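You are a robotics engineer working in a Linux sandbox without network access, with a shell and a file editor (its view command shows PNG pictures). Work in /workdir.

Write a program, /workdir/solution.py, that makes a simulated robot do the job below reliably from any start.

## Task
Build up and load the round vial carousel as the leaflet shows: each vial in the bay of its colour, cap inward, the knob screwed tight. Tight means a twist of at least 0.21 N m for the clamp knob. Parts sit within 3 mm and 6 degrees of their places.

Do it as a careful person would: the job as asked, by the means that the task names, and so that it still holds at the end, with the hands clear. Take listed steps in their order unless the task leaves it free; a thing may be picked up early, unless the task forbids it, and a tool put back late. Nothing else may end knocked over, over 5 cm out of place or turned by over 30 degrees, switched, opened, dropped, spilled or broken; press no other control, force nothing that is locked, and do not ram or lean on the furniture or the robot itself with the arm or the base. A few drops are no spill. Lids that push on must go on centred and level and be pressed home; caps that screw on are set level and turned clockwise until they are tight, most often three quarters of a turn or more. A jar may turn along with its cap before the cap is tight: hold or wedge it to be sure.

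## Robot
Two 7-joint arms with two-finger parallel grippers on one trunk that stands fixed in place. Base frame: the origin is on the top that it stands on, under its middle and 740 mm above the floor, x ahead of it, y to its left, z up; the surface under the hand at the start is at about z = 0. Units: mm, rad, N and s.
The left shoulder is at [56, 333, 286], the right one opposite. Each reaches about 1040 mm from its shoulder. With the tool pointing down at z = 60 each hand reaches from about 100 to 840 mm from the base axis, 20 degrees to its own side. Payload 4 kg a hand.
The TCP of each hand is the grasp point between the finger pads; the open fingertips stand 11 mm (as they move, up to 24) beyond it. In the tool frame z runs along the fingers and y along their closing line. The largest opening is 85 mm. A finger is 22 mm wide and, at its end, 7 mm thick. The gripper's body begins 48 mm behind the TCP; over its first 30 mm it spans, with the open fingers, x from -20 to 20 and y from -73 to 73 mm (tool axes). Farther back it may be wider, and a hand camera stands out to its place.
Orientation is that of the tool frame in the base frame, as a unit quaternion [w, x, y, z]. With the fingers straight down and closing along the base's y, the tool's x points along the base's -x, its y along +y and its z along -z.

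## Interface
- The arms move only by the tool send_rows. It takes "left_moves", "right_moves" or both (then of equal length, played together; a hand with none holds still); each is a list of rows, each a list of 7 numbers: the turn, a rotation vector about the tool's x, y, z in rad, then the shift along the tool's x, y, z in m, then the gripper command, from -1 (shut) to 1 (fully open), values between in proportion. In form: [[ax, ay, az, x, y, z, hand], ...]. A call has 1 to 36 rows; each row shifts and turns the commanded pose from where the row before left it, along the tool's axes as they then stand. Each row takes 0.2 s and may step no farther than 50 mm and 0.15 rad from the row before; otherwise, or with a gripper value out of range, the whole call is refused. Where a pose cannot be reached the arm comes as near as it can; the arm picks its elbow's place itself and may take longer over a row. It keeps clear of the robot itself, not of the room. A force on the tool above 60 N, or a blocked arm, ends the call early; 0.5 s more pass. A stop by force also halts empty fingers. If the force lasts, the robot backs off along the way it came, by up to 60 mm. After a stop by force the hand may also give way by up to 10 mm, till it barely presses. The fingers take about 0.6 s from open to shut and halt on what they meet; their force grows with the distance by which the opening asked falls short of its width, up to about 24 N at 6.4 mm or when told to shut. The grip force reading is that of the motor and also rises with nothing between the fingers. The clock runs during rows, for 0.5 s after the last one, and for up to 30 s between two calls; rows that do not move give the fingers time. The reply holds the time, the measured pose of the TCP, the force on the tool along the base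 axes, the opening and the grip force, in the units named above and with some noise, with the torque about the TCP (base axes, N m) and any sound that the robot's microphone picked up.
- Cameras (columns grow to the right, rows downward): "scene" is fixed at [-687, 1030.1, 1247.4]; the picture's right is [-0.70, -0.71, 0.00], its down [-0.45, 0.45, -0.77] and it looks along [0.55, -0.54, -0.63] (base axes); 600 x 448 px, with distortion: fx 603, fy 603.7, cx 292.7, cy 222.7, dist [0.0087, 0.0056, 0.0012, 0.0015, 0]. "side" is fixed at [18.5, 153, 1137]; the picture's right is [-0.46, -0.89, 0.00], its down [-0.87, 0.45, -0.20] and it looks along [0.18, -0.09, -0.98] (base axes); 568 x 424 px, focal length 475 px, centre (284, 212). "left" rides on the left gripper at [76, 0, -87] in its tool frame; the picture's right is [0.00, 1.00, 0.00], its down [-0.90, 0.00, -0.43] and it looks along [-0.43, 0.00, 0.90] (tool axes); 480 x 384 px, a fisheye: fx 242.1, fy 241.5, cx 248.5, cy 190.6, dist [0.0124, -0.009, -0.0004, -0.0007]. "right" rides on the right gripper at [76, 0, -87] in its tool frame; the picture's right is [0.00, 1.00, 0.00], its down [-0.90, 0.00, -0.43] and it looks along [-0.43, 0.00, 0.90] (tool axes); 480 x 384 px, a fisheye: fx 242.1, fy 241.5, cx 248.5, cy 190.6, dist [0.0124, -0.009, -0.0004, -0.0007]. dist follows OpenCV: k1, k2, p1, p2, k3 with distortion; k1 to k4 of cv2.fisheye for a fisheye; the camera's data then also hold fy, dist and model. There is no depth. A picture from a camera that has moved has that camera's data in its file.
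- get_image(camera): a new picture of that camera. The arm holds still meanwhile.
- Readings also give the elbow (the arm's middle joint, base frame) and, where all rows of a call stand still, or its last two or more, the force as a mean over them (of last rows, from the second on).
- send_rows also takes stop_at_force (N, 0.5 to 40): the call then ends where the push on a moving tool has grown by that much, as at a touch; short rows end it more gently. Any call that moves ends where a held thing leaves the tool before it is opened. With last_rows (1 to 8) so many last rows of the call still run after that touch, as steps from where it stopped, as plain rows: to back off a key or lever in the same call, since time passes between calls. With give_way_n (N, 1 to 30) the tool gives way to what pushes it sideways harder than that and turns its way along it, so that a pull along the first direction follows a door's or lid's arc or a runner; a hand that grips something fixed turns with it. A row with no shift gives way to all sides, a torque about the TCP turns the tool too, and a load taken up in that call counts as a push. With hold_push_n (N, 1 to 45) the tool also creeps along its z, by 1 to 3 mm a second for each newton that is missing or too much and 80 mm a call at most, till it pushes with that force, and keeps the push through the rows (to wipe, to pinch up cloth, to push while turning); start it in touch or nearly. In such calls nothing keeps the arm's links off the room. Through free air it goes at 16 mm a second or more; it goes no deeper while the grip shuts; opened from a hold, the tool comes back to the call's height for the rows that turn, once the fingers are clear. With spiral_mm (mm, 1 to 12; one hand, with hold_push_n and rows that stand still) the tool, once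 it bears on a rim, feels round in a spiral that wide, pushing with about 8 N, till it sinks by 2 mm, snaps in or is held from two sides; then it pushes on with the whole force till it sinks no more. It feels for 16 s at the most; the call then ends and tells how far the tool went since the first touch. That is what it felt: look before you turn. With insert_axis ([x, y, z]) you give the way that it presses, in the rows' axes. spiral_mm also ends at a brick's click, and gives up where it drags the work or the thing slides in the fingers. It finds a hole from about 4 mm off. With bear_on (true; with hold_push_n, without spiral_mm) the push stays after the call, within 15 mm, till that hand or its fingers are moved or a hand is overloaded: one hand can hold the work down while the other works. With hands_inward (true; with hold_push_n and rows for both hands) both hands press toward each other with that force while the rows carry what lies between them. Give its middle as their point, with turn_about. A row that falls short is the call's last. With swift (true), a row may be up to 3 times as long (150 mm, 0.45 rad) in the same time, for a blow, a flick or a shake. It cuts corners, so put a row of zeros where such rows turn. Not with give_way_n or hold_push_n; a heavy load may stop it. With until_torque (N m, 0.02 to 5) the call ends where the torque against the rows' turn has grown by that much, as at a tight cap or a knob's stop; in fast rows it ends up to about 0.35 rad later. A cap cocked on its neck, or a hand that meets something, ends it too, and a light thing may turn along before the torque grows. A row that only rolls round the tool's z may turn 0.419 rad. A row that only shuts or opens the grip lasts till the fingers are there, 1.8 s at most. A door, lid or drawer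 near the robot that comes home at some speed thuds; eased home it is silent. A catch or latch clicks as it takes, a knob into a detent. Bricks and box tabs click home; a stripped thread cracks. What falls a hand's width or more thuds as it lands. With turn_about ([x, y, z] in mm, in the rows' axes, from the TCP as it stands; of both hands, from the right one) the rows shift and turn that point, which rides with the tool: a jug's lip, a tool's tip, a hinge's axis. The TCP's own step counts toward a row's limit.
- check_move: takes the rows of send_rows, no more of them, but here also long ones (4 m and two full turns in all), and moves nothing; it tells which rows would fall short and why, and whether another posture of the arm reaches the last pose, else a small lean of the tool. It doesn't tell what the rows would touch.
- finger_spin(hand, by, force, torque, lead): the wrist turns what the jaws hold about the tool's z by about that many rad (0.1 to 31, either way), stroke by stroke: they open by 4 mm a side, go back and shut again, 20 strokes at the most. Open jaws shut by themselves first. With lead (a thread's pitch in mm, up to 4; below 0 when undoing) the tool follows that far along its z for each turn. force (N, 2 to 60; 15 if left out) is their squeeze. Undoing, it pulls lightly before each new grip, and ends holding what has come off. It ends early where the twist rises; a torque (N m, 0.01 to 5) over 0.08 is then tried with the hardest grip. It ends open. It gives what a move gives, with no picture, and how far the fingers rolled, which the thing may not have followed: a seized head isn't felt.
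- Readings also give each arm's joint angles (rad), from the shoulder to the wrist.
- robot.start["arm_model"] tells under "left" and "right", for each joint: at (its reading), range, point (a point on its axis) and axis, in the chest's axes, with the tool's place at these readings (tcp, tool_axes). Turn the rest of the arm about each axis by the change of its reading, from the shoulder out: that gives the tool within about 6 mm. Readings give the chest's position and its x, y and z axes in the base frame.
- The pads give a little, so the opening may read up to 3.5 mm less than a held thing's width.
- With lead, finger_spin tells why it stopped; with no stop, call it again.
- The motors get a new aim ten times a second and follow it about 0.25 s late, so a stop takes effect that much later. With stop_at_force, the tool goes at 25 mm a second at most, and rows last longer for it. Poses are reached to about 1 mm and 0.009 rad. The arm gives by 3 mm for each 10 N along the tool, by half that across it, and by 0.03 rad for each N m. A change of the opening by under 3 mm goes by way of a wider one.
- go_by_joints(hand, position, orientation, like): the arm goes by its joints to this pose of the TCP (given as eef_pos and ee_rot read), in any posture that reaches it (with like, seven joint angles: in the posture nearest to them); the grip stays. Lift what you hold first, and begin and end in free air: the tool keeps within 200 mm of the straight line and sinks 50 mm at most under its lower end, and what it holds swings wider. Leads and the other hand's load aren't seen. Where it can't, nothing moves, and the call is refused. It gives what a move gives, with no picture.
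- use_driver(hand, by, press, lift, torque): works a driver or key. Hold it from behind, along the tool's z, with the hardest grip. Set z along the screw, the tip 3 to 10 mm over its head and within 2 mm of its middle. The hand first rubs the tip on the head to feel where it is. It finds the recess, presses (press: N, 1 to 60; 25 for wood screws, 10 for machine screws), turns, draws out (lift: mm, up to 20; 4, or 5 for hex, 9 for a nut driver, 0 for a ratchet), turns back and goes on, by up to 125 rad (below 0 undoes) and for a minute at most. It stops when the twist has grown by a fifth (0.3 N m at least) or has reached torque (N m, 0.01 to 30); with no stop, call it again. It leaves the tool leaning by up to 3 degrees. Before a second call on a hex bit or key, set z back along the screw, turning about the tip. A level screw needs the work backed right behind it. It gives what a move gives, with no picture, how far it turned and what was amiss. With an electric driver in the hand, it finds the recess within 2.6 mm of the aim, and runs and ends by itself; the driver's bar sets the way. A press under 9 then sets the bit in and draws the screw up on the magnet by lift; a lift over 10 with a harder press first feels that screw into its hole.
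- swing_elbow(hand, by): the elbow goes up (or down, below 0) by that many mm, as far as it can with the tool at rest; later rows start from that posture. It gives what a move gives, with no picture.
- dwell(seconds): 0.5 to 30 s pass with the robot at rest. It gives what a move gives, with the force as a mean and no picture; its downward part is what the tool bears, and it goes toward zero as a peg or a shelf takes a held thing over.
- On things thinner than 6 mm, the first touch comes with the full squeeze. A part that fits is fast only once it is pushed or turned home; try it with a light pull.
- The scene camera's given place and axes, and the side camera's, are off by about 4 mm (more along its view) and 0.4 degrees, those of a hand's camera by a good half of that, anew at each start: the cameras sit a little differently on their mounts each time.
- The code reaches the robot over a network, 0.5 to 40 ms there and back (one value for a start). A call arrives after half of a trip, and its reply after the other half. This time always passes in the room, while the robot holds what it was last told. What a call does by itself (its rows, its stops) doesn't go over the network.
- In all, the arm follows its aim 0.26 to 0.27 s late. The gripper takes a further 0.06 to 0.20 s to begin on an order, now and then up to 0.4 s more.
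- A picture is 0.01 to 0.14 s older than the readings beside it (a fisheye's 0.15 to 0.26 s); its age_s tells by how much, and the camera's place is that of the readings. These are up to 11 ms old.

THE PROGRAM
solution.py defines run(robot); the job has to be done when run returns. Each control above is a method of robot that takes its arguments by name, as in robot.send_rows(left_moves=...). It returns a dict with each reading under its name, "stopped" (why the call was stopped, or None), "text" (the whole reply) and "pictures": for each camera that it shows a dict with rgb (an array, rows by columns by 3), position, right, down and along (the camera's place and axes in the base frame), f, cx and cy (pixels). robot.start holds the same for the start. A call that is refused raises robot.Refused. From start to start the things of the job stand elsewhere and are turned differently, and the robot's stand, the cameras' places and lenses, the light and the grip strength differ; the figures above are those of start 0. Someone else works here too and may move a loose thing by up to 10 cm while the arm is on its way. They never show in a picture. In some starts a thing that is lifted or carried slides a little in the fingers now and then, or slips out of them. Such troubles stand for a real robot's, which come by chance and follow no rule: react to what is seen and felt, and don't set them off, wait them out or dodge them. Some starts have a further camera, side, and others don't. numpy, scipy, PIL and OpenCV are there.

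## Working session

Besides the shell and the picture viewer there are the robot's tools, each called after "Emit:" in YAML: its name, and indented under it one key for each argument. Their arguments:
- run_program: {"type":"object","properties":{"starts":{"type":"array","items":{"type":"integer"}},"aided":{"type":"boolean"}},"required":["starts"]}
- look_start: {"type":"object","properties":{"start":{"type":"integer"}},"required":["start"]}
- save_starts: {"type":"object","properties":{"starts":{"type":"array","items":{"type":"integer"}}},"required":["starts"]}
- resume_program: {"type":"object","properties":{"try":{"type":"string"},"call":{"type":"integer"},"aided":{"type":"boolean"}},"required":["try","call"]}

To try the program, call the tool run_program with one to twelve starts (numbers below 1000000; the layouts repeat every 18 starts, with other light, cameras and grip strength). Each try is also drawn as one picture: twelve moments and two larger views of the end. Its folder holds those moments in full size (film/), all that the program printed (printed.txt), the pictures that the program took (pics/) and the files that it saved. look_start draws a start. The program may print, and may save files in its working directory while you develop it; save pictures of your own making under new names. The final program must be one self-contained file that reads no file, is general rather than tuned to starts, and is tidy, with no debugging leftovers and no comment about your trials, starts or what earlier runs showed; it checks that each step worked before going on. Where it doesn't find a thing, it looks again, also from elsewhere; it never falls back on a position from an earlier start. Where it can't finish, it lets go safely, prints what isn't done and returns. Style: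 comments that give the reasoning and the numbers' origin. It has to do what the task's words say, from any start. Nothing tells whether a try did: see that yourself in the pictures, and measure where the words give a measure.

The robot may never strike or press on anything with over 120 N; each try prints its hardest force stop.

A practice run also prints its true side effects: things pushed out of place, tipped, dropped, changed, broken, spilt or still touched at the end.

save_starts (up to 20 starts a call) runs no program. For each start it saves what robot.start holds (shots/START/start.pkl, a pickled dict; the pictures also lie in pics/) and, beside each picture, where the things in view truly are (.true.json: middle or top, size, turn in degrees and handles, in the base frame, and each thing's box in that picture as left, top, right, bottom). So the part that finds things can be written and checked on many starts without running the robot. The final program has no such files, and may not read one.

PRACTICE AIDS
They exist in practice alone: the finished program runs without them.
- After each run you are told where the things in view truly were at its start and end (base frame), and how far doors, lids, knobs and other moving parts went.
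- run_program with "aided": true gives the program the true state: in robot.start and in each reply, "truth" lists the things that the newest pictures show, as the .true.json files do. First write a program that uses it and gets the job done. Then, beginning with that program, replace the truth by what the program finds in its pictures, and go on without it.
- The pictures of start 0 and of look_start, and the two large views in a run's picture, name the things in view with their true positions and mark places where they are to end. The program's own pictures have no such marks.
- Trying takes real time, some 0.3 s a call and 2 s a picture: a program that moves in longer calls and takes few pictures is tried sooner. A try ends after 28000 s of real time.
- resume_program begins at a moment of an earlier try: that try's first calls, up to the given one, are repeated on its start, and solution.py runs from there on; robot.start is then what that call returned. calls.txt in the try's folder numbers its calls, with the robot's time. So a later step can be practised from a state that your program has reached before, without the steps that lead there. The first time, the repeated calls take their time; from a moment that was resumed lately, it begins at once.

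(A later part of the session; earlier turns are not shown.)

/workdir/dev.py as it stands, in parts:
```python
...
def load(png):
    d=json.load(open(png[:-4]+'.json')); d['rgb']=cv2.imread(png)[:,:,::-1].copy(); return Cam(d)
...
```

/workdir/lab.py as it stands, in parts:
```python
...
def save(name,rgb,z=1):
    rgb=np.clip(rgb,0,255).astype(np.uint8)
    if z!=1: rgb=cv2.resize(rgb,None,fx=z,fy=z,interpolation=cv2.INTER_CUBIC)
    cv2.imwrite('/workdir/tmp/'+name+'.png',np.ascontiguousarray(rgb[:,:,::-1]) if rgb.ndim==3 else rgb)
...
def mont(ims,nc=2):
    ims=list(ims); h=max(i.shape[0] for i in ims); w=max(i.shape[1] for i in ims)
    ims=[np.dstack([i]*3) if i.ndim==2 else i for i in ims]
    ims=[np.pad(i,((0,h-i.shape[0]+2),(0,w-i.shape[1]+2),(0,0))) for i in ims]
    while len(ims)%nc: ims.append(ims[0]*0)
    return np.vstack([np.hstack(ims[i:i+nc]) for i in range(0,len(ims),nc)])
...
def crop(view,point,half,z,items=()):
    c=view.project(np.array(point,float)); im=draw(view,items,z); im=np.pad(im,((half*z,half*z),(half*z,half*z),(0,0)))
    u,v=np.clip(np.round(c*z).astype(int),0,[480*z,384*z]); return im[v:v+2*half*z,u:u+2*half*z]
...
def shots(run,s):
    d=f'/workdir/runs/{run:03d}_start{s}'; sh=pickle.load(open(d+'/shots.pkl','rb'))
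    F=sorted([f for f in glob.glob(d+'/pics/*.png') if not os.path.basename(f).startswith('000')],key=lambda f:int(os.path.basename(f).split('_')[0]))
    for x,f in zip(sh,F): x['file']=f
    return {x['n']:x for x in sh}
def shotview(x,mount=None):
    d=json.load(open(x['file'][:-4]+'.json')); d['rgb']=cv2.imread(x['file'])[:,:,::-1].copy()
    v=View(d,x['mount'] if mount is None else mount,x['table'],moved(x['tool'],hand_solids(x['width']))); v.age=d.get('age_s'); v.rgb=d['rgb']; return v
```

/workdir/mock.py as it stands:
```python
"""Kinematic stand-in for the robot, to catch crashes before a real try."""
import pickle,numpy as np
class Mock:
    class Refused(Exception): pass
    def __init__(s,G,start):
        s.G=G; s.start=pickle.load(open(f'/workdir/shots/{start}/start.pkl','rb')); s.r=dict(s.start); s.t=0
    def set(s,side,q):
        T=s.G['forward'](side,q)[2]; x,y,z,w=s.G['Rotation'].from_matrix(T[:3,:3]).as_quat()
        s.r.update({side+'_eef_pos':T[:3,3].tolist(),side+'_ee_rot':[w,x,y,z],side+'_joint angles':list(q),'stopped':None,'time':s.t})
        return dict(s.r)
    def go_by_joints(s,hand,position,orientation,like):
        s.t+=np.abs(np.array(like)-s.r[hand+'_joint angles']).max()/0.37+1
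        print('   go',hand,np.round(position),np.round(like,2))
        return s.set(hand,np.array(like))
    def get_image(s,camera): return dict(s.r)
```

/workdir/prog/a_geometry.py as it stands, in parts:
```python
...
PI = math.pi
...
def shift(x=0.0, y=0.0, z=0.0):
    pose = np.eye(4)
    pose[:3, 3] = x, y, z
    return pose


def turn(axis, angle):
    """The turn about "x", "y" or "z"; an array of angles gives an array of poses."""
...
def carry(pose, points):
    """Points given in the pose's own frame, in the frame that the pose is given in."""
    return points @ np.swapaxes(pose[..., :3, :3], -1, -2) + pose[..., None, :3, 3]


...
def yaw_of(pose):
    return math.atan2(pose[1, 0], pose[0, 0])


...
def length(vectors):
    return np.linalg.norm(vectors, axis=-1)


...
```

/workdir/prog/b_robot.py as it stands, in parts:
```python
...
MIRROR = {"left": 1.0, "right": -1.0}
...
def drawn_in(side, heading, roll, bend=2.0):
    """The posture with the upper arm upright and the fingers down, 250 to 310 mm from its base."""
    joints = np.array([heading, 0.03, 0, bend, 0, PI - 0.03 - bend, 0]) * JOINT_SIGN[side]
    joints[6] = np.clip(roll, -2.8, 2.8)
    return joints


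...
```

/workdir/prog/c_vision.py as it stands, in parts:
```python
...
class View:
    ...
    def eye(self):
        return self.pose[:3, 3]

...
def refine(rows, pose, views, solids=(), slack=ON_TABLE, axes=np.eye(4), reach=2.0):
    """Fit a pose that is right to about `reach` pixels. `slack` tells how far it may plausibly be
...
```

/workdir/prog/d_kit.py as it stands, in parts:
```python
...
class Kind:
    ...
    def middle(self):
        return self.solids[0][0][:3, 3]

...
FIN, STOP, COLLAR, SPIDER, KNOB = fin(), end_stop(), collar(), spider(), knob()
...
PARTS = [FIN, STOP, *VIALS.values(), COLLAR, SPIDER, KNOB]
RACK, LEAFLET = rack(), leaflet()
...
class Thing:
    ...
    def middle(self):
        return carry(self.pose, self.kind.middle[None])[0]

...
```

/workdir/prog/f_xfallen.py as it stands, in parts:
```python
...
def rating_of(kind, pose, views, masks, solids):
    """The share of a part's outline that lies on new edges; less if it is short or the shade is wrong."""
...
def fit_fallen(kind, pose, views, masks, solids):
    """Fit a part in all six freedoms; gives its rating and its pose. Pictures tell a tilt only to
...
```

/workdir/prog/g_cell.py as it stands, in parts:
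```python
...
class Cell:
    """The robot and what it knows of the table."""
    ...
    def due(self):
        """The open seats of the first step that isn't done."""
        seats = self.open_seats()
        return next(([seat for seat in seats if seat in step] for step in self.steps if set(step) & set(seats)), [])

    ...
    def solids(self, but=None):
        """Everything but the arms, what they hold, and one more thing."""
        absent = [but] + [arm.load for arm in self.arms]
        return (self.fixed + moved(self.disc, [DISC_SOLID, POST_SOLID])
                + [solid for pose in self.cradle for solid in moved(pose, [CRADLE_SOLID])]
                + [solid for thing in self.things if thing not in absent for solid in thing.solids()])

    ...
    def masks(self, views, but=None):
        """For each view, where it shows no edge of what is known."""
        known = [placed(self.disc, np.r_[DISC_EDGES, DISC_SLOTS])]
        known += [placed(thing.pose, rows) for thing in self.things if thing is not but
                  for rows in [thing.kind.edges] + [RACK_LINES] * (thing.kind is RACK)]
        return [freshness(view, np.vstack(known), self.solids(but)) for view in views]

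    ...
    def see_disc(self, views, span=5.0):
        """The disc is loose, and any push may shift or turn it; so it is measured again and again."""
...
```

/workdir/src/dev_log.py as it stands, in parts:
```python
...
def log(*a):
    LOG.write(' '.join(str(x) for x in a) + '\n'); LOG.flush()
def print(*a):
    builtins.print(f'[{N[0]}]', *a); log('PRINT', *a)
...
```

View /workdir/runs/020_start5/film.png

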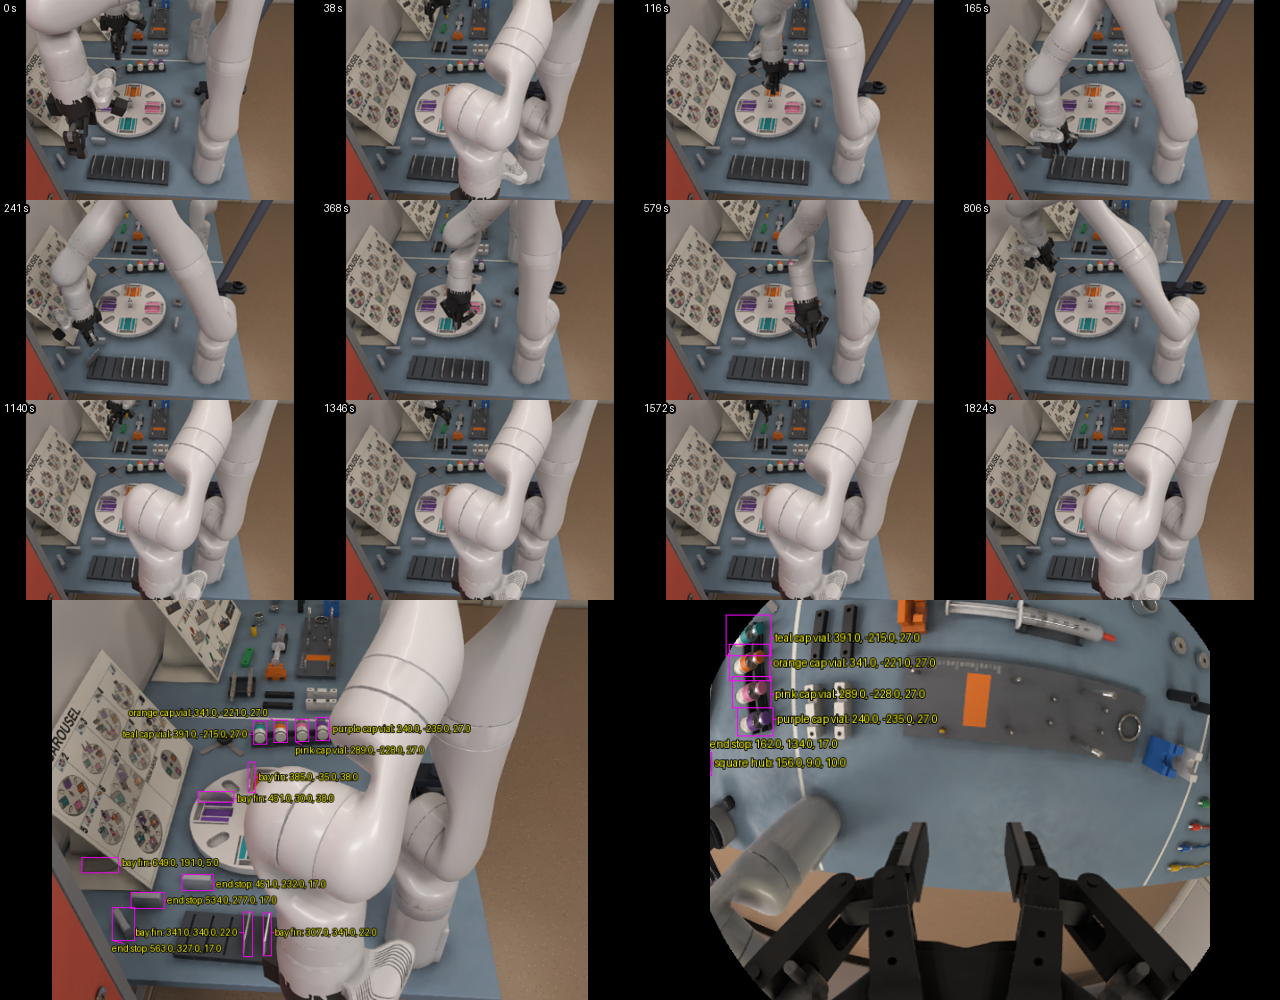

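```bash
cd /workdir; cat > t28.py <<'EOF'
from lab import *
KINDS={k.name:k for k in PARTS+[RACK,LEAFLET]}
def state(run,s,n):
    ST=pickle.load(open(f'/workdir/runs/{run:03d}_start{s}/states.pkl','rb')); st=ST[max(k for k in ST if k<=n)]
    m=Mock(globals(),s if s<18 else 0); c=Cell(m); seats=sum(c.steps,[])
    c.disc,c.corner,c.fixed,c.cradle=st['disc'],st['corner'],st['fixed'],st['cradle']
    c.things=[Thing(KINDS[n],p,None if k is None else seats[k],f) for n,p,k,f in st['things']]
    for a in c.arms: a.readings.update(m.set(a.side,drawn_in(a.side,MIRROR[a.side]*PI/3,0)))
    return c
def views(run,s,a,b):
    S=shots(run,s); return [shotview(S[k]) for k in S if a<=k<=b]
def desc(kind,p):
    return f'{carry(p,kind.middle[None])[0].round(1)} yaw {np.degrees(yaw_of(p)):.0f} tilt {np.degrees(np.arccos(np.clip(p[2,2],-1,1))):.0f}'
if __name__=='__main__':
    c=state(20,5,117); V=views(20,5,129,140); M=c.masks(V); S=c.solids(); ims=[]
    mid=shift(452.3,315.8,31)@turn('z',np.radians(61.2))
    for f in (np.eye(4),turn('z',PI),turn('x',PI),turn('y',PI)):
        r,p=fit_fallen(FIN,mid@f@shift(z=-17),V,M,S); print(round(r,2),desc(FIN,p))
    for v in V: v.image=255*(v.rgb/255.)**0.7; ims.append(crop(v,(452,316,31),60,4))
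    save('a',mont(ims,4))
EOF
python3 t28.py
```

```text
0.73 [452.1 315.5  31. ] yaw 61 tilt 0
0.84 [452.2 315.6  31. ] yaw -119 tilt 0
0.77 [452.3 315.8  31. ] yaw 61 tilt 180
0.76 [452.3 315.8  31. ] yaw -119 tilt 180
```

View /workdir/tmp/a.png

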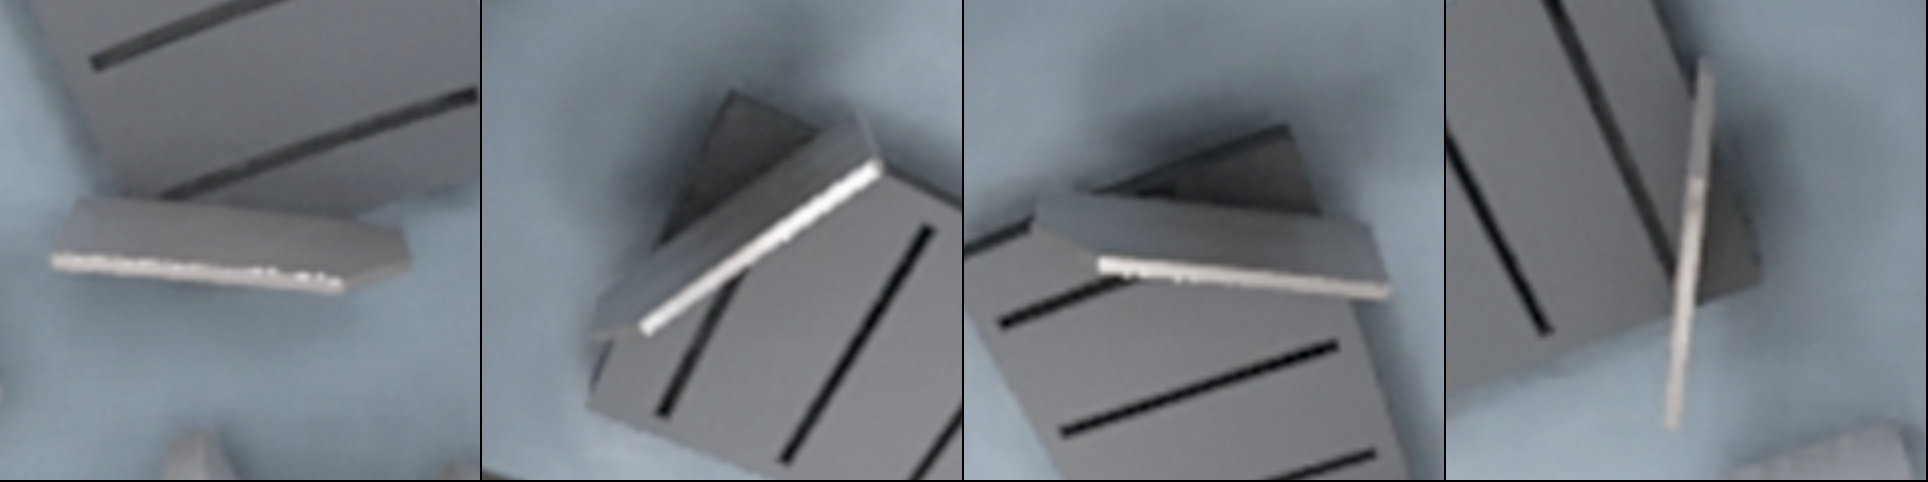

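```bash
cd /workdir; tail -qn1 runs/019_start*/printed.txt | tr '\n' ';'; cat > t29.py <<'EOF'
from t28 import *
from multiprocessing import Pool
def inspections(run,s):
    n=0; out=[]; a=None
    for l in open(f'/workdir/runs/{run:03d}_start{s}/log.txt',errors='ignore'):
        if l.startswith('   #'): n=int(l.split()[0][1:])
        if l.startswith('> inspect'): a=n
        if 'see_disc' in l and a is not None: out.append((run,s,a,n)); a=None
    return out
def one(args):
    run,s,a,b=args; c=state(run,s,a); V=views(run,s,a+1,b); c.see_disc(V); out=f'{s} #{a} {len(V)} views\n'
    for seat in sum(c.steps,[]):
        part=next((t for t in c.things if t.seat is seat),None); P=c.disc@seat.pose
        if not part and seat not in c.due(): continue
        M=c.masks(V,part); S=c.solids(part)
        p=refine(seat.kind.edges,P,V,S,(1.5,1.5,1.5,0.03,0.03,0.03))[0]; r=rating_of(seat.kind,p,V,M,S)
        d=(Thing(seat.kind,p).middle-Thing(seat.kind,P).middle)@P[:3,:3]
        out+=f"{'' if part else '!'}{seat.kind.name[:2]} {r:.2f}"
        if part and seat.kind.ways==1:
            q=refine(seat.kind.edges,P@turn('z',PI),V,S,(1.5,1.5,1.5,0.03,0.03,0.03))[0]; out+=f'/{rating_of(seat.kind,q,V,M,S):.2f}'
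        if part and length(d)>1.2: out+=str(d.round(1))
        out+=' '
    return out
if __name__=='__main__':
    run=int(sys.argv[1]); J=[j for s in sys.argv[2:] for j in inspections(run,int(s))]
    for r in Pool(2).imap(one,J): print(r,flush=True)
EOF
export OMP_NUM_THREADS=1 OPENBLAS_NUM_THREADS=1; time python3 t29.py 20 3 12
```

```text
calls 651 robot time 1385 real 2743;calls 646 robot time 1377 real 2829;calls 744 robot time 1519 real 3085;calls 627 robot time 1315 real 2591;calls 682 robot time 1479 real 2870;calls 699 robot time 1488 real 3052;calls 648 robot time 1339 real 2760;calls 635 robot time 1350 real 2731;calls 675 robot time 1474 real 3062;calls 655 robot time 1418 real 2788;calls 652 robot time 1353 real 2625;calls 623 robot time 1333 real 2765;3 #159 4 views
fi 0.43/0.16 fi 0.51/0.34[ 0.8 -0.7 -1.1] fi 0.59/0.35 fi 0.47/0.29 !fi 0.06 !fi 0.08 !fi 0.09 !fi 0.07 
3 #290 4 views
fi 0.42/0.23 fi 0.56/0.38[ 0.8 -0.5 -1.2] fi 0.62/0.35 fi 0.49/0.29 fi 0.32/0.22 fi 0.53/0.35 fi 0.61/0.39 fi 0.52/0.33[ 1.  -0.8 -1.3] !en 0.15 !en 0.10 !en 0.12 !en 0.05 
3 #530 4 views
fi 0.29/0.24[-0.9  0.7  1.9] fi 0.55/0.41[ 1.  -0.4 -1.4] fi 0.55/0.34[-0.1  0.5 -1.7] fi 0.40/0.30 fi 0.47/0.18 fi 0.49/0.37[ 0.7 -0.4 -1.1] fi 0.61/0.40 fi 0.24/0.15[ 0.6 -1.1 -0.9] en 0.55 en 0.56 en 0.26[ 0.3 -1.3  0.2] en 0.38[-0.2 -1.  -1. ] !pu 0.08 !te 0.09 !pi 0.15 !or 0.15 
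3 #644 4 views
fi 0.59/0.35 fi 0.54/0.39[ 0.7 -0.2 -1. ] fi 0.29/0.19[-0.6 -0.1  1.5] fi 0.30/0.21[-0.4 -0.8  1.8] fi 0.38/0.28[ 0.8 -0.1 -1.1] fi 0.31/0.29[-2.7  0.4  2.1] fi 0.29/0.28 fi 0.21/0.13[ 0.3 -1.  -0.6] en 0.55 en 0.61[-0.2 -1.2 -0.1] en 0.55 en 0.63[-0.6 -1.5 -1. ] pu 0.62/0.45 te 0.38/0.29 pi 0.58/0.45[-1.1  0.5  0.7] or 0.63/0.53 !co 0.09 
3 #680 4 views
fi 0.59/0.37 fi 0.51/0.34[ 0.6 -0.7 -1.4] fi 0.29/0.19[-0.8  0.1  1.5] fi 0.27/0.23 fi 0.36/0.26[-0.3  0.9 -1.2] fi 0.36/0.29[-1.8  1.2  1.8] fi 0.35/0.29[-0.6  1.2 -0.6] fi 0.20/0.17[ 0.3 -1.2 -0.9] en 0.58 en 0.67 en 0.44 en 0.56[-1.2 -1.1  0.3] pu 0.49/0.38 te 0.42/0.31 pi 0.60/0.45[-1.3  0.6  0.5] or 0.58/0.47 co 0.62[-0.3  0.2 -2. ] !sp 0.11 
3 #716 4 views
fi 0.63/0.35[-0.   0.4 -1.3] fi 0.52/0.38[ 0.8 -0.4 -1.4] fi 0.31/0.18[-1.   0.5  1.8] fi 0.27/0.23 fi 0.39/0.27 fi 0.34/0.30[-1.  -0.5  1.8] fi 0.36/0.31[-0.9  2.  -1.3] fi 0.20/0.14[ 0.5 -1.1 -0.9] en 0.61[ 0.1 -1.2 -0.1] en 0.64 en 0.45[-0.1 -1.3 -0.6] en 0.57[-0.5 -1.1 -0.3] pu 0.51/0.40[ 0.2 -1.3  0.2] te 0.46/0.32 pi 0.55/0.44[-1.1  0.8  0.5] or 0.65/0.49 co 0.34 sp 0.67 !kn 0.07 
3 #1087 4 views
fi 0.54/0.34[ 0.3  0.4 -1.4] fi 0.55/0.39[ 0.9 -0.3 -1.6] fi 0.33/0.22[-0.7  0.1  1.8] fi 0.41/0.22 fi 0.68/0.37[ 0.9  0.7 -1.2] fi 0.55/0.36[ 1.  -0.1 -1.2] fi 0.33/0.28[-0.5  1.1 -1.2] fi 0.36/0.20[ 0.5 -0.2 -1.2] en 0.57[ 0.5 -1.8 -0.3] en 0.58 en 0.52[-0.  -1.4 -0.7] en 0.39 pu 0.54/0.43 te 0.37/0.29 pi 0.57/0.46 or 0.69/0.52 co 0.34 sp 0.69 kn 0.52[ 0.1  0.3 -2. ] 
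12 #148 4 views
fi 0.58/0.36 fi 0.55/0.31[-0.4  0.9 -0.7] fi 0.60/0.40[-0.5  0.5 -1. ] fi 0.42/0.25 !fi 0.04 !fi 0.13 !fi 0.07 !fi 0.08 
12 #336 4 views
fi 0.57/0.38 fi 0.51/0.33 fi 0.56/0.36 fi 0.42/0.26 fi 0.53/0.37[-0.   0.5 -1.2] fi 0.60/0.45[ 0.8 -0.1 -0.9] fi 0.58/0.33[ 1.   0.4 -1.1] fi 0.49/0.38 !en 0.12 !en 0.14 !en 0.12 !en 0.10 
12 #514 4 views
fi 0.58/0.38 fi 0.55/0.39 fi 0.55/0.38 fi 0.43/0.23 fi 0.55/0.36 fi 0.65/0.50 fi 0.54/0.35[ 1.   0.4 -1. ] fi 0.54/0.37 en 0.62[ 0.1 -1.3 -0.6] en 0.60 en 0.16 en 0.32 !pu 0.11 !te 0.08 !pi 0.09 !or 0.14 
12 #667 4 views
fi 0.23/0.24[-0.4  0.7 -1. ] fi 0.34/0.31[-0.9 -0.3  1.4] fi 0.41/0.27[0.2 0.2 2.2] fi 0.19/0.16 fi 0.40/0.34[-1.1  0.6 -0.7] fi 0.36/0.36[-0.  -0.3  1.6] fi 0.31/0.23 fi 0.28/0.30 en 0.66[ 0.4 -1.4 -0.4] en 0.56 en 0.40 en 0.67 pu 0.58/0.49 te 0.50/0.38[-1.3 -0.7  0.1] pi 0.53/0.42[-0.9 -0.7  0.6] or 0.53/0.44[-1.   0.5  0.9] !co 0.07 
12 #704 4 views
fi 0.33/0.29[-0.5  0.7  1.8] fi 0.39/0.29[-0.8 -0.6  1.5] fi 0.41/0.27[-1.1  0.5  1.5] fi 0.20/0.13 fi 0.37/0.34[ 0.1  0.9 -0.8] fi 0.59/0.39[ 0.7  0.2 -1.1] fi 0.29/0.30[ 0.9 -0.3 -0.8] fi 0.32/0.28[ 0.6 -1.2 -0.8] en 0.69 en 0.61[ 0.2 -1.4 -0.2] en 0.00 en 0.68 pu 0.56/0.44 te 0.40/0.26[-1.1 -1.   0.1] pi 0.57/0.42 or 0.58/0.43[-0.8  1.   0.6] co 0.60[ 0.5  0.2 -1.3] !sp 0.07 
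12 #741 4 views
fi 0.37/0.24[-0.4  1.   2. ] fi 0.41/0.32[-0.4 -0.5  2.2] fi 0.40/0.31[-1.3  0.4  1.6] fi 0.19/0.13 fi 0.38/0.35 fi 0.34/0.30[-0.9 -0.1  0.9] fi 0.34/0.34[-0.9 -0.  -0.8] fi 0.27/0.27[-0.7 -1.4 -1. ] en 0.67[-0.2 -1.4  0.6] en 0.61[-0.1 -1.6 -0.4] en 0.00 en 0.69 pu 0.56/0.44 te 0.45/0.31[-1.1 -0.9 -0.1] pi 0.49/0.40 or 0.68/0.46[-1.   1.   0.3] co 0.32 sp 0.68 !kn 0.09 
12 #806 4 views
fi 0.23/0.20 fi 0.37/0.31[-0.5 -0.6  1.6] fi 0.39/0.31[-0.7 -0.   1.6] fi 0.18/0.13 fi 0.34/0.32[-1.2  1.2 -0.7] fi 0.54/0.37[ 0.4 -0.7 -1. ] fi 0.34/0.30[ 0.7 -0.4 -0.9] fi 0.29/0.27[-0.  -1.5 -1.2] en 0.63[ 0.2 -1.6 -0.4] en 0.56[ 0.5 -1.3 -0.5] en 0.42[ 0.1 -1.4 -0. ] en 0.66 pu 0.57/0.45 te 0.43/0.34[-1.2 -0.6 -0.3] pi 0.52/0.43 or 0.52/0.36[-0.9  0.5  1. ] co 0.36 sp 0.72 kn 0.58[-0.2  0.1 -1.8] 
real	0m35.608s
user	0m55.933s
sys	0m4.734s
```

```bash
cd /workdir; ls; wc -l prog/*; cat build.sh
```

```text
__pycache__
build.sh
cal0.py
cal1.py
cal2.py
dev.py
drops.py
e1.py
e2.py
ed.py
lab.py
lg.sh
meas.py
mock.py
pics
prog
runs
shots
solution.py
src
start0
t1.py
t10.py
t11.py
t12.py
t13.py
t14.py
t15.py
t16.py
t2.py
t20.py
t21.py
t22.py
t23.py
t24.py
t25.py
t26.py
t27.py
t28.py
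t29.py
t3.py
t4.py
t5.py
t6.py
t7.py
t8.py
t9.py
t_dbg.py
t_disc.py
t_ik.py
t_mock.py
t_park.py
tmp
truth.py
v.py
   166 prog/a_geometry.py
   125 prog/b_robot.py
   237 prog/c_vision.py
   277 prog/d_kit.py
   197 prog/e_arm.py
   187 prog/f_table.py
   130 prog/f_xfallen.py
   255 prog/g_cell.py
   247 prog/h_plan.py
   352 prog/i_job.py
  2173 total
#!/bin/bash
# build.sh [dev file]: concatenate the modules into solution.py
cd /workdir; cat prog/[a-y]_*.py ${1:+$1} > solution.py; python3 -m py_compile solution.py && wc -l solution.py
```

```bash
cd /workdir; cat prog/a_geometry.py prog/b_robot.py
```

```text
"""Build up and load the round vial carousel, in the leaflet's order.

Eight fins, four end stops, four vials, the collar, the spider and the knob go onto the disc.
Everything is found with the hand cameras, which are first calibrated on the disc's markings.
Each move is checked against a model of the table top before it is made, each part is felt
into its seat, and each result is looked at before the next step.

Lengths are in mm, angles in rad, and poses are 4 x 4 matrices in the base frame. The sizes of
the kit, the gripper and the furniture were measured in calibrated pictures and by touch.
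"""
import math
from contextlib import contextmanager
from dataclasses import dataclass, field, replace
from functools import cached_property
from itertools import combinations, product

import cv2
import numpy as np
from scipy.optimize import least_squares, linear_sum_assignment
from scipy.sparse.csgraph import dijkstra
from scipy.spatial.distance import cdist
from scipy.spatial.transform import Rotation

PI = math.pi


class Trouble(Exception):
    """A step did not work out; whoever catches this looks again and tries another way."""


@contextmanager
def attempt():
    """Tell of a trouble and carry on after the block."""
    try:
        yield
    except Trouble as trouble:
        print(f"Trouble: {trouble}")


# ---------------------------------------------------------------------------------------------
# Poses and solids
# ---------------------------------------------------------------------------------------------

def shift(x=0.0, y=0.0, z=0.0):
    pose = np.eye(4)
    pose[:3, 3] = x, y, z
    return pose


def turn(axis, angle):
    """The turn about "x", "y" or "z"; an array of angles gives an array of poses."""
    i, j = {"x": (1, 2), "y": (2, 0), "z": (0, 1)}[axis]
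    pose = np.zeros(np.shape(angle) + (4, 4)) + np.eye(4)
    pose[..., i, i] = pose[..., j, j] = np.cos(angle)
    pose[..., j, i] = np.sin(angle)
    pose[..., i, j] = -np.sin(angle)
    return pose


def flat(x, y, yaw=0.0, z=0.0):
    return shift(x, y, z) @ turn("z", yaw)


def twist(vector):
    """The pose made of a shift (first three numbers) and a rotation vector (last three)."""
    pose = shift(*vector[:3])
    pose[:3, :3] = Rotation.from_rotvec(vector[3:]).as_matrix()
    return pose


def untwist(pose):
    return np.r_[pose[:3, 3], Rotation.from_matrix(pose[:3, :3]).as_rotvec()]


def inverse(pose):
    return np.linalg.inv(pose)


def carry(pose, points):
    """Points given in the pose's own frame, in the frame that the pose is given in."""
    return points @ np.swapaxes(pose[..., :3, :3], -1, -2) + pose[..., None, :3, 3]


def about(point, pose):
    """The same turn or shift, made about a point instead of the origin."""
    return shift(*point) @ pose @ shift(*-np.asarray(point))


def yaw_of(pose):
    return math.atan2(pose[1, 0], pose[0, 0])


def wrap(angle):
    return (angle + PI) % (2 * PI) - PI


def length(vectors):
    return np.linalg.norm(vectors, axis=-1)


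def apart(a, b):
    """The distance between two poses as seen from above."""
    return float(length(a[:2, 3] - b[:2, 3]))


def gap_between(a, b):
    """The distance between two poses, a turn counting as the arc that it makes 70 mm out."""
    return length(untwist(inverse(a) @ b) * (1, 1, 1, 70, 70, 70))


def cheapest_way(costs):
    """The stops after stop 0 on the cheapest way to stop 1; none if there is no way.
    costs[i, j] is what the step from i to j costs, or infinite."""
    before = dijkstra(costs, indices=0, return_predecessors=True)[1]
    way = [1]
    while before[way[0]] > 0:
        way.insert(0, before[way[0]])
    return way if before[1] >= 0 else []


def box(x, y, z, rounding=0.0, frame=np.eye(4)):
    """A solid between the given (low, high) bounds, as (frame, half sizes, rounding, coat).
    Rounding its upright edges by half its width makes it a cylinder."""
    low, high = np.array([x, y, z], float).T
    return frame @ shift(*(low + high) / 2), (high - low) / 2, rounding, 0.0


def cylinder(radius, z, frame=np.eye(4)):
    return box((-radius, radius), (-radius, radius), z, radius, frame)


def ball(place, radius):
    """A point with a coat."""
    return shift(*place), np.zeros(3), 0.0, radius


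def moved(pose, solids):
    return [(pose @ frame, *sizes) for frame, *sizes in solids]


def distance_to(solids, points):
    """The signed distance from each point to the nearest of the solids."""
    frames, halves, roundings, coats = (np.array(column) for column in zip(*solids))
    local = np.abs(carry(inverse(frames), points.reshape(-1, 3))) - halves[:, None]
    plan = local[..., :2] + roundings[:, None, None]
    side = length(np.maximum(plan, 0)) + np.minimum(plan.max(-1), 0) - roundings[:, None]
    both = np.stack([side, local[..., 2]], -1)
    signed = length(np.maximum(both, 0)) + np.minimum(both.max(-1), 0) - coats[:, None]
    return signed.min(0).reshape(points.shape[:-1])


def hidden(solids, points, eye, margin):
    """Which points the solids, grown by a margin, hide from the eye (rounding is ignored)."""
    if not solids or not len(points):
        return np.zeros(len(points), bool)
    frames, halves, _, coats = (np.array(column) for column in zip(*solids))
    back = inverse(frames)
    start, end = carry(back, eye[None]), carry(back, points)
    halves = (halves + coats[:, None])[:, None] + margin
    way = np.where(np.abs(end - start) < 1e-9, 1e-9, end - start)
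    one, two = (-halves - start) / way, (halves - start) / way
    enter, leave = np.minimum(one, two).max(-1), np.maximum(one, two).min(-1)
    # What is met only in the last few mm is what the point itself rests on or in.
    return ((enter < leave) & (leave > 0) & (enter < 1 - 4 / length(way))).any(0)


# ---------------------------------------------------------------------------------------------
# The robot's shape
# ---------------------------------------------------------------------------------------------

DOWN = np.diag([-1.0, 1.0, -1.0, 1.0])    # fingers down, closing along y, camera towards -x
CAMERA_AT = np.array([76.0, 0.0, -87.0])  # the hand camera's place in the tool frame

# From robot.start["arm_model"]: the shoulder's place, the links' lengths (the last one from the
# wrist to the TCP), the two small sideways steps in the links, and the joints' ranges, here less
# a reserve of 0.05 rad or more. The right arm mirrors the left, and some joints count backwards.
SHOULDER = (60.0, 330.0, 285.8)
UPPER_ARM, FOREARM, HAND = 420.7, 314.4, 309.3
SHOULDER_STEP, ELBOW_STEP = 11.8, -12.8
JOINT_RANGE = np.array([2.9, 2.1, 2.9, 2.48, 2.9, 1.95, 2.95])
MIRROR = {"left": 1.0, "right": -1.0}
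JOINT_SIGN = {"left": np.array([-1, 1, 1, 1, 1, 1, 1]), "right": np.array([1, 1, -1, 1, -1, 1, -1])}

# The mast between the arms: its foot, its bracket and its pole.
MAST = [cylinder(47, (0, 95)), box((-112, 76), (-29, 29), (92, 114)), cylinder(20, (95, 1200))]


def pointing(yaw, pitch=0.0):
    """A hand whose camera looks towards `yaw`, with its fingers leaning that way by `pitch`."""
    return turn("z", yaw) @ turn("y", -pitch) @ DOWN


def shoulder_of(side):
    return np.array(SHOULDER) * (1, MIRROR[side], 1)


def column_of(side):
    """The arm's upright base, with the joint on top of it."""
    foot = shift(*shoulder_of(side)[:2])
    return [cylinder(48, (0, 200), foot), cylinder(62, (200, 340), foot)]


def forward(side, joints):
    """The elbow's and the wrist's places and the tool's pose, for one posture or many."""
    q = np.moveaxis(np.asarray(joints, float) * JOINT_SIGN[side], -1, 0)
    link = shift(*shoulder_of(side)) @ turn("z", q[0]) @ turn("y", q[1])
    link = link @ shift(y=SHOULDER_STEP * MIRROR[side]) @ turn("z", q[2])
    elbow = link @ shift(0, ELBOW_STEP * MIRROR[side], UPPER_ARM)
    wrist = elbow @ turn("y", q[3]) @ shift(z=FOREARM)
    tool = wrist @ turn("z", q[4]) @ turn("y", q[5]) @ turn("z", q[6] - PI) @ shift(z=HAND)
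    return elbow[..., :3, 3], wrist[..., :3, 3], tool


def posture(side, tool):
    """The joint angles that reach the tool's pose with the elbow straight up, or None.

    With the elbow up the whole arm stays over the line from its base to its wrist, where there
    is no furniture. The links' small steps are taken up by solving again for what was missed.
    """
    aim = tool[:3, 3] - HAND * tool[:3, 2] - shoulder_of(side)
    way = aim.copy()
    for _ in range(3):
        bend = (way @ way - UPPER_ARM ** 2 - FOREARM ** 2) / (2 * UPPER_ARM * FOREARM)
        if abs(bend) > 0.95:  # keep off the stretched arm, where small moves need large ones
            return None
        elbow = math.acos(bend)
        lean = (math.atan2(length(way[:2]), way[2])
                - math.atan2(FOREARM * math.sin(elbow), UPPER_ARM + FOREARM * bend))
        heading = math.atan2(way[1], way[0])
        if heading * MIRROR[side] < -1.6:  # the arm can't turn inwards past the mast
            return None
        rest = (turn("z", heading) @ turn("y", lean + elbow)).T @ tool
        swing, tilt = math.atan2(rest[1, 2], rest[0, 2]), math.acos(min(1.0, rest[2, 2]))
        if abs(swing) > PI / 2:
            swing, tilt = wrap(swing + PI), -tilt
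        rest = (turn("z", swing) @ turn("y", tilt)).T @ rest
        joints = np.array([heading, lean, 0, elbow, swing, tilt, wrap(yaw_of(rest) + PI)])
        joints *= JOINT_SIGN[side]
        way += aim + shoulder_of(side) - forward(side, joints)[1]
    return joints if (np.abs(joints) < JOINT_RANGE).all() else None


def drawn_in(side, heading, roll, bend=2.0):
    """The posture with the upper arm upright and the fingers down, 250 to 310 mm from its base."""
    joints = np.array([heading, 0.03, 0, bend, 0, PI - 0.03 - bend, 0]) * JOINT_SIGN[side]
    joints[6] = np.clip(roll, -2.8, 2.8)
    return joints


def fingertip(width):
    """How far the fingertips stand beyond the TCP: they swing on 57 mm links, 24 mm beyond it
    when shut and 11 mm when open."""
    return math.sqrt(57.15 ** 2 - (width / 2 - 5.7) ** 2) - 32.85


def hand_balls(width):
    """The gripper as balls (x, y, z, radius) in the tool frame. The fingers are true to size,
    since they work close to things; the rest has 3 to 8 mm to spare."""
    y, tip = width / 2, fingertip(width)
    link = 54 + width / 8
    half = [(x, y + 3.5, tip - 3, 3.3) for x in (-8, 0, 8)]
    half += [(x, y + 6.2, tip - up, 6.2) for x in (-5, 5) for up in (12, 22, 32)]
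    half += [(0, y + 13, tip - 46, 15), (0, (y + 13 + link) / 2, tip / 2 - 56, 20),
             (0, link, -67, 18), (0, link, -67 - width / 4, 18), (0, 18, -74, 28),
             (58, 30, -162, 33)]
    middle = [(0, 0, z, 44) for z in (-120, -155, -190, -225, -260)]
    middle += [(-43, 0, -93, 24), (-43, 0, -113, 24), (82, 0, -98, 27), (52, 0, -117, 15)]
    return np.array(half + [(x, -y, z, r) for x, y, z, r in half] + middle, float)


def hand_solids(width):
    """What the hand hides from its own camera, in the tool frame."""
    y, tip = width / 2, fingertip(width)
    solids = [box((-20, 20), (-75, 75), (-100, -46))]
    for sign in (1, -1):
        solids += [box((-11, 11), sorted((sign * y, sign * (y + 13))), (tip - 42, tip)),
                   box((-17, 17), sorted((sign * y, sign * (y + 45))), (-50, tip - 40))]
    return solids


def arm_balls(side, joints):
    """The middles of the balls that cover the upper arm and the forearm."""
    elbow, wrist, _ = forward(side, joints)
    base = shoulder_of(side)
    return np.stack([base + (elbow - base) * s for s in (0.3, 0.48, 0.65, 0.83, 1)]
                    + [elbow + (wrist - elbow) * s for s in (0.25, 0.5, 0.75, 1)], -2)


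ARM_RADIUS = 66.0  # the links are 46 to 55 mm in radius; the rest is a reserve for the elbow's drift
```

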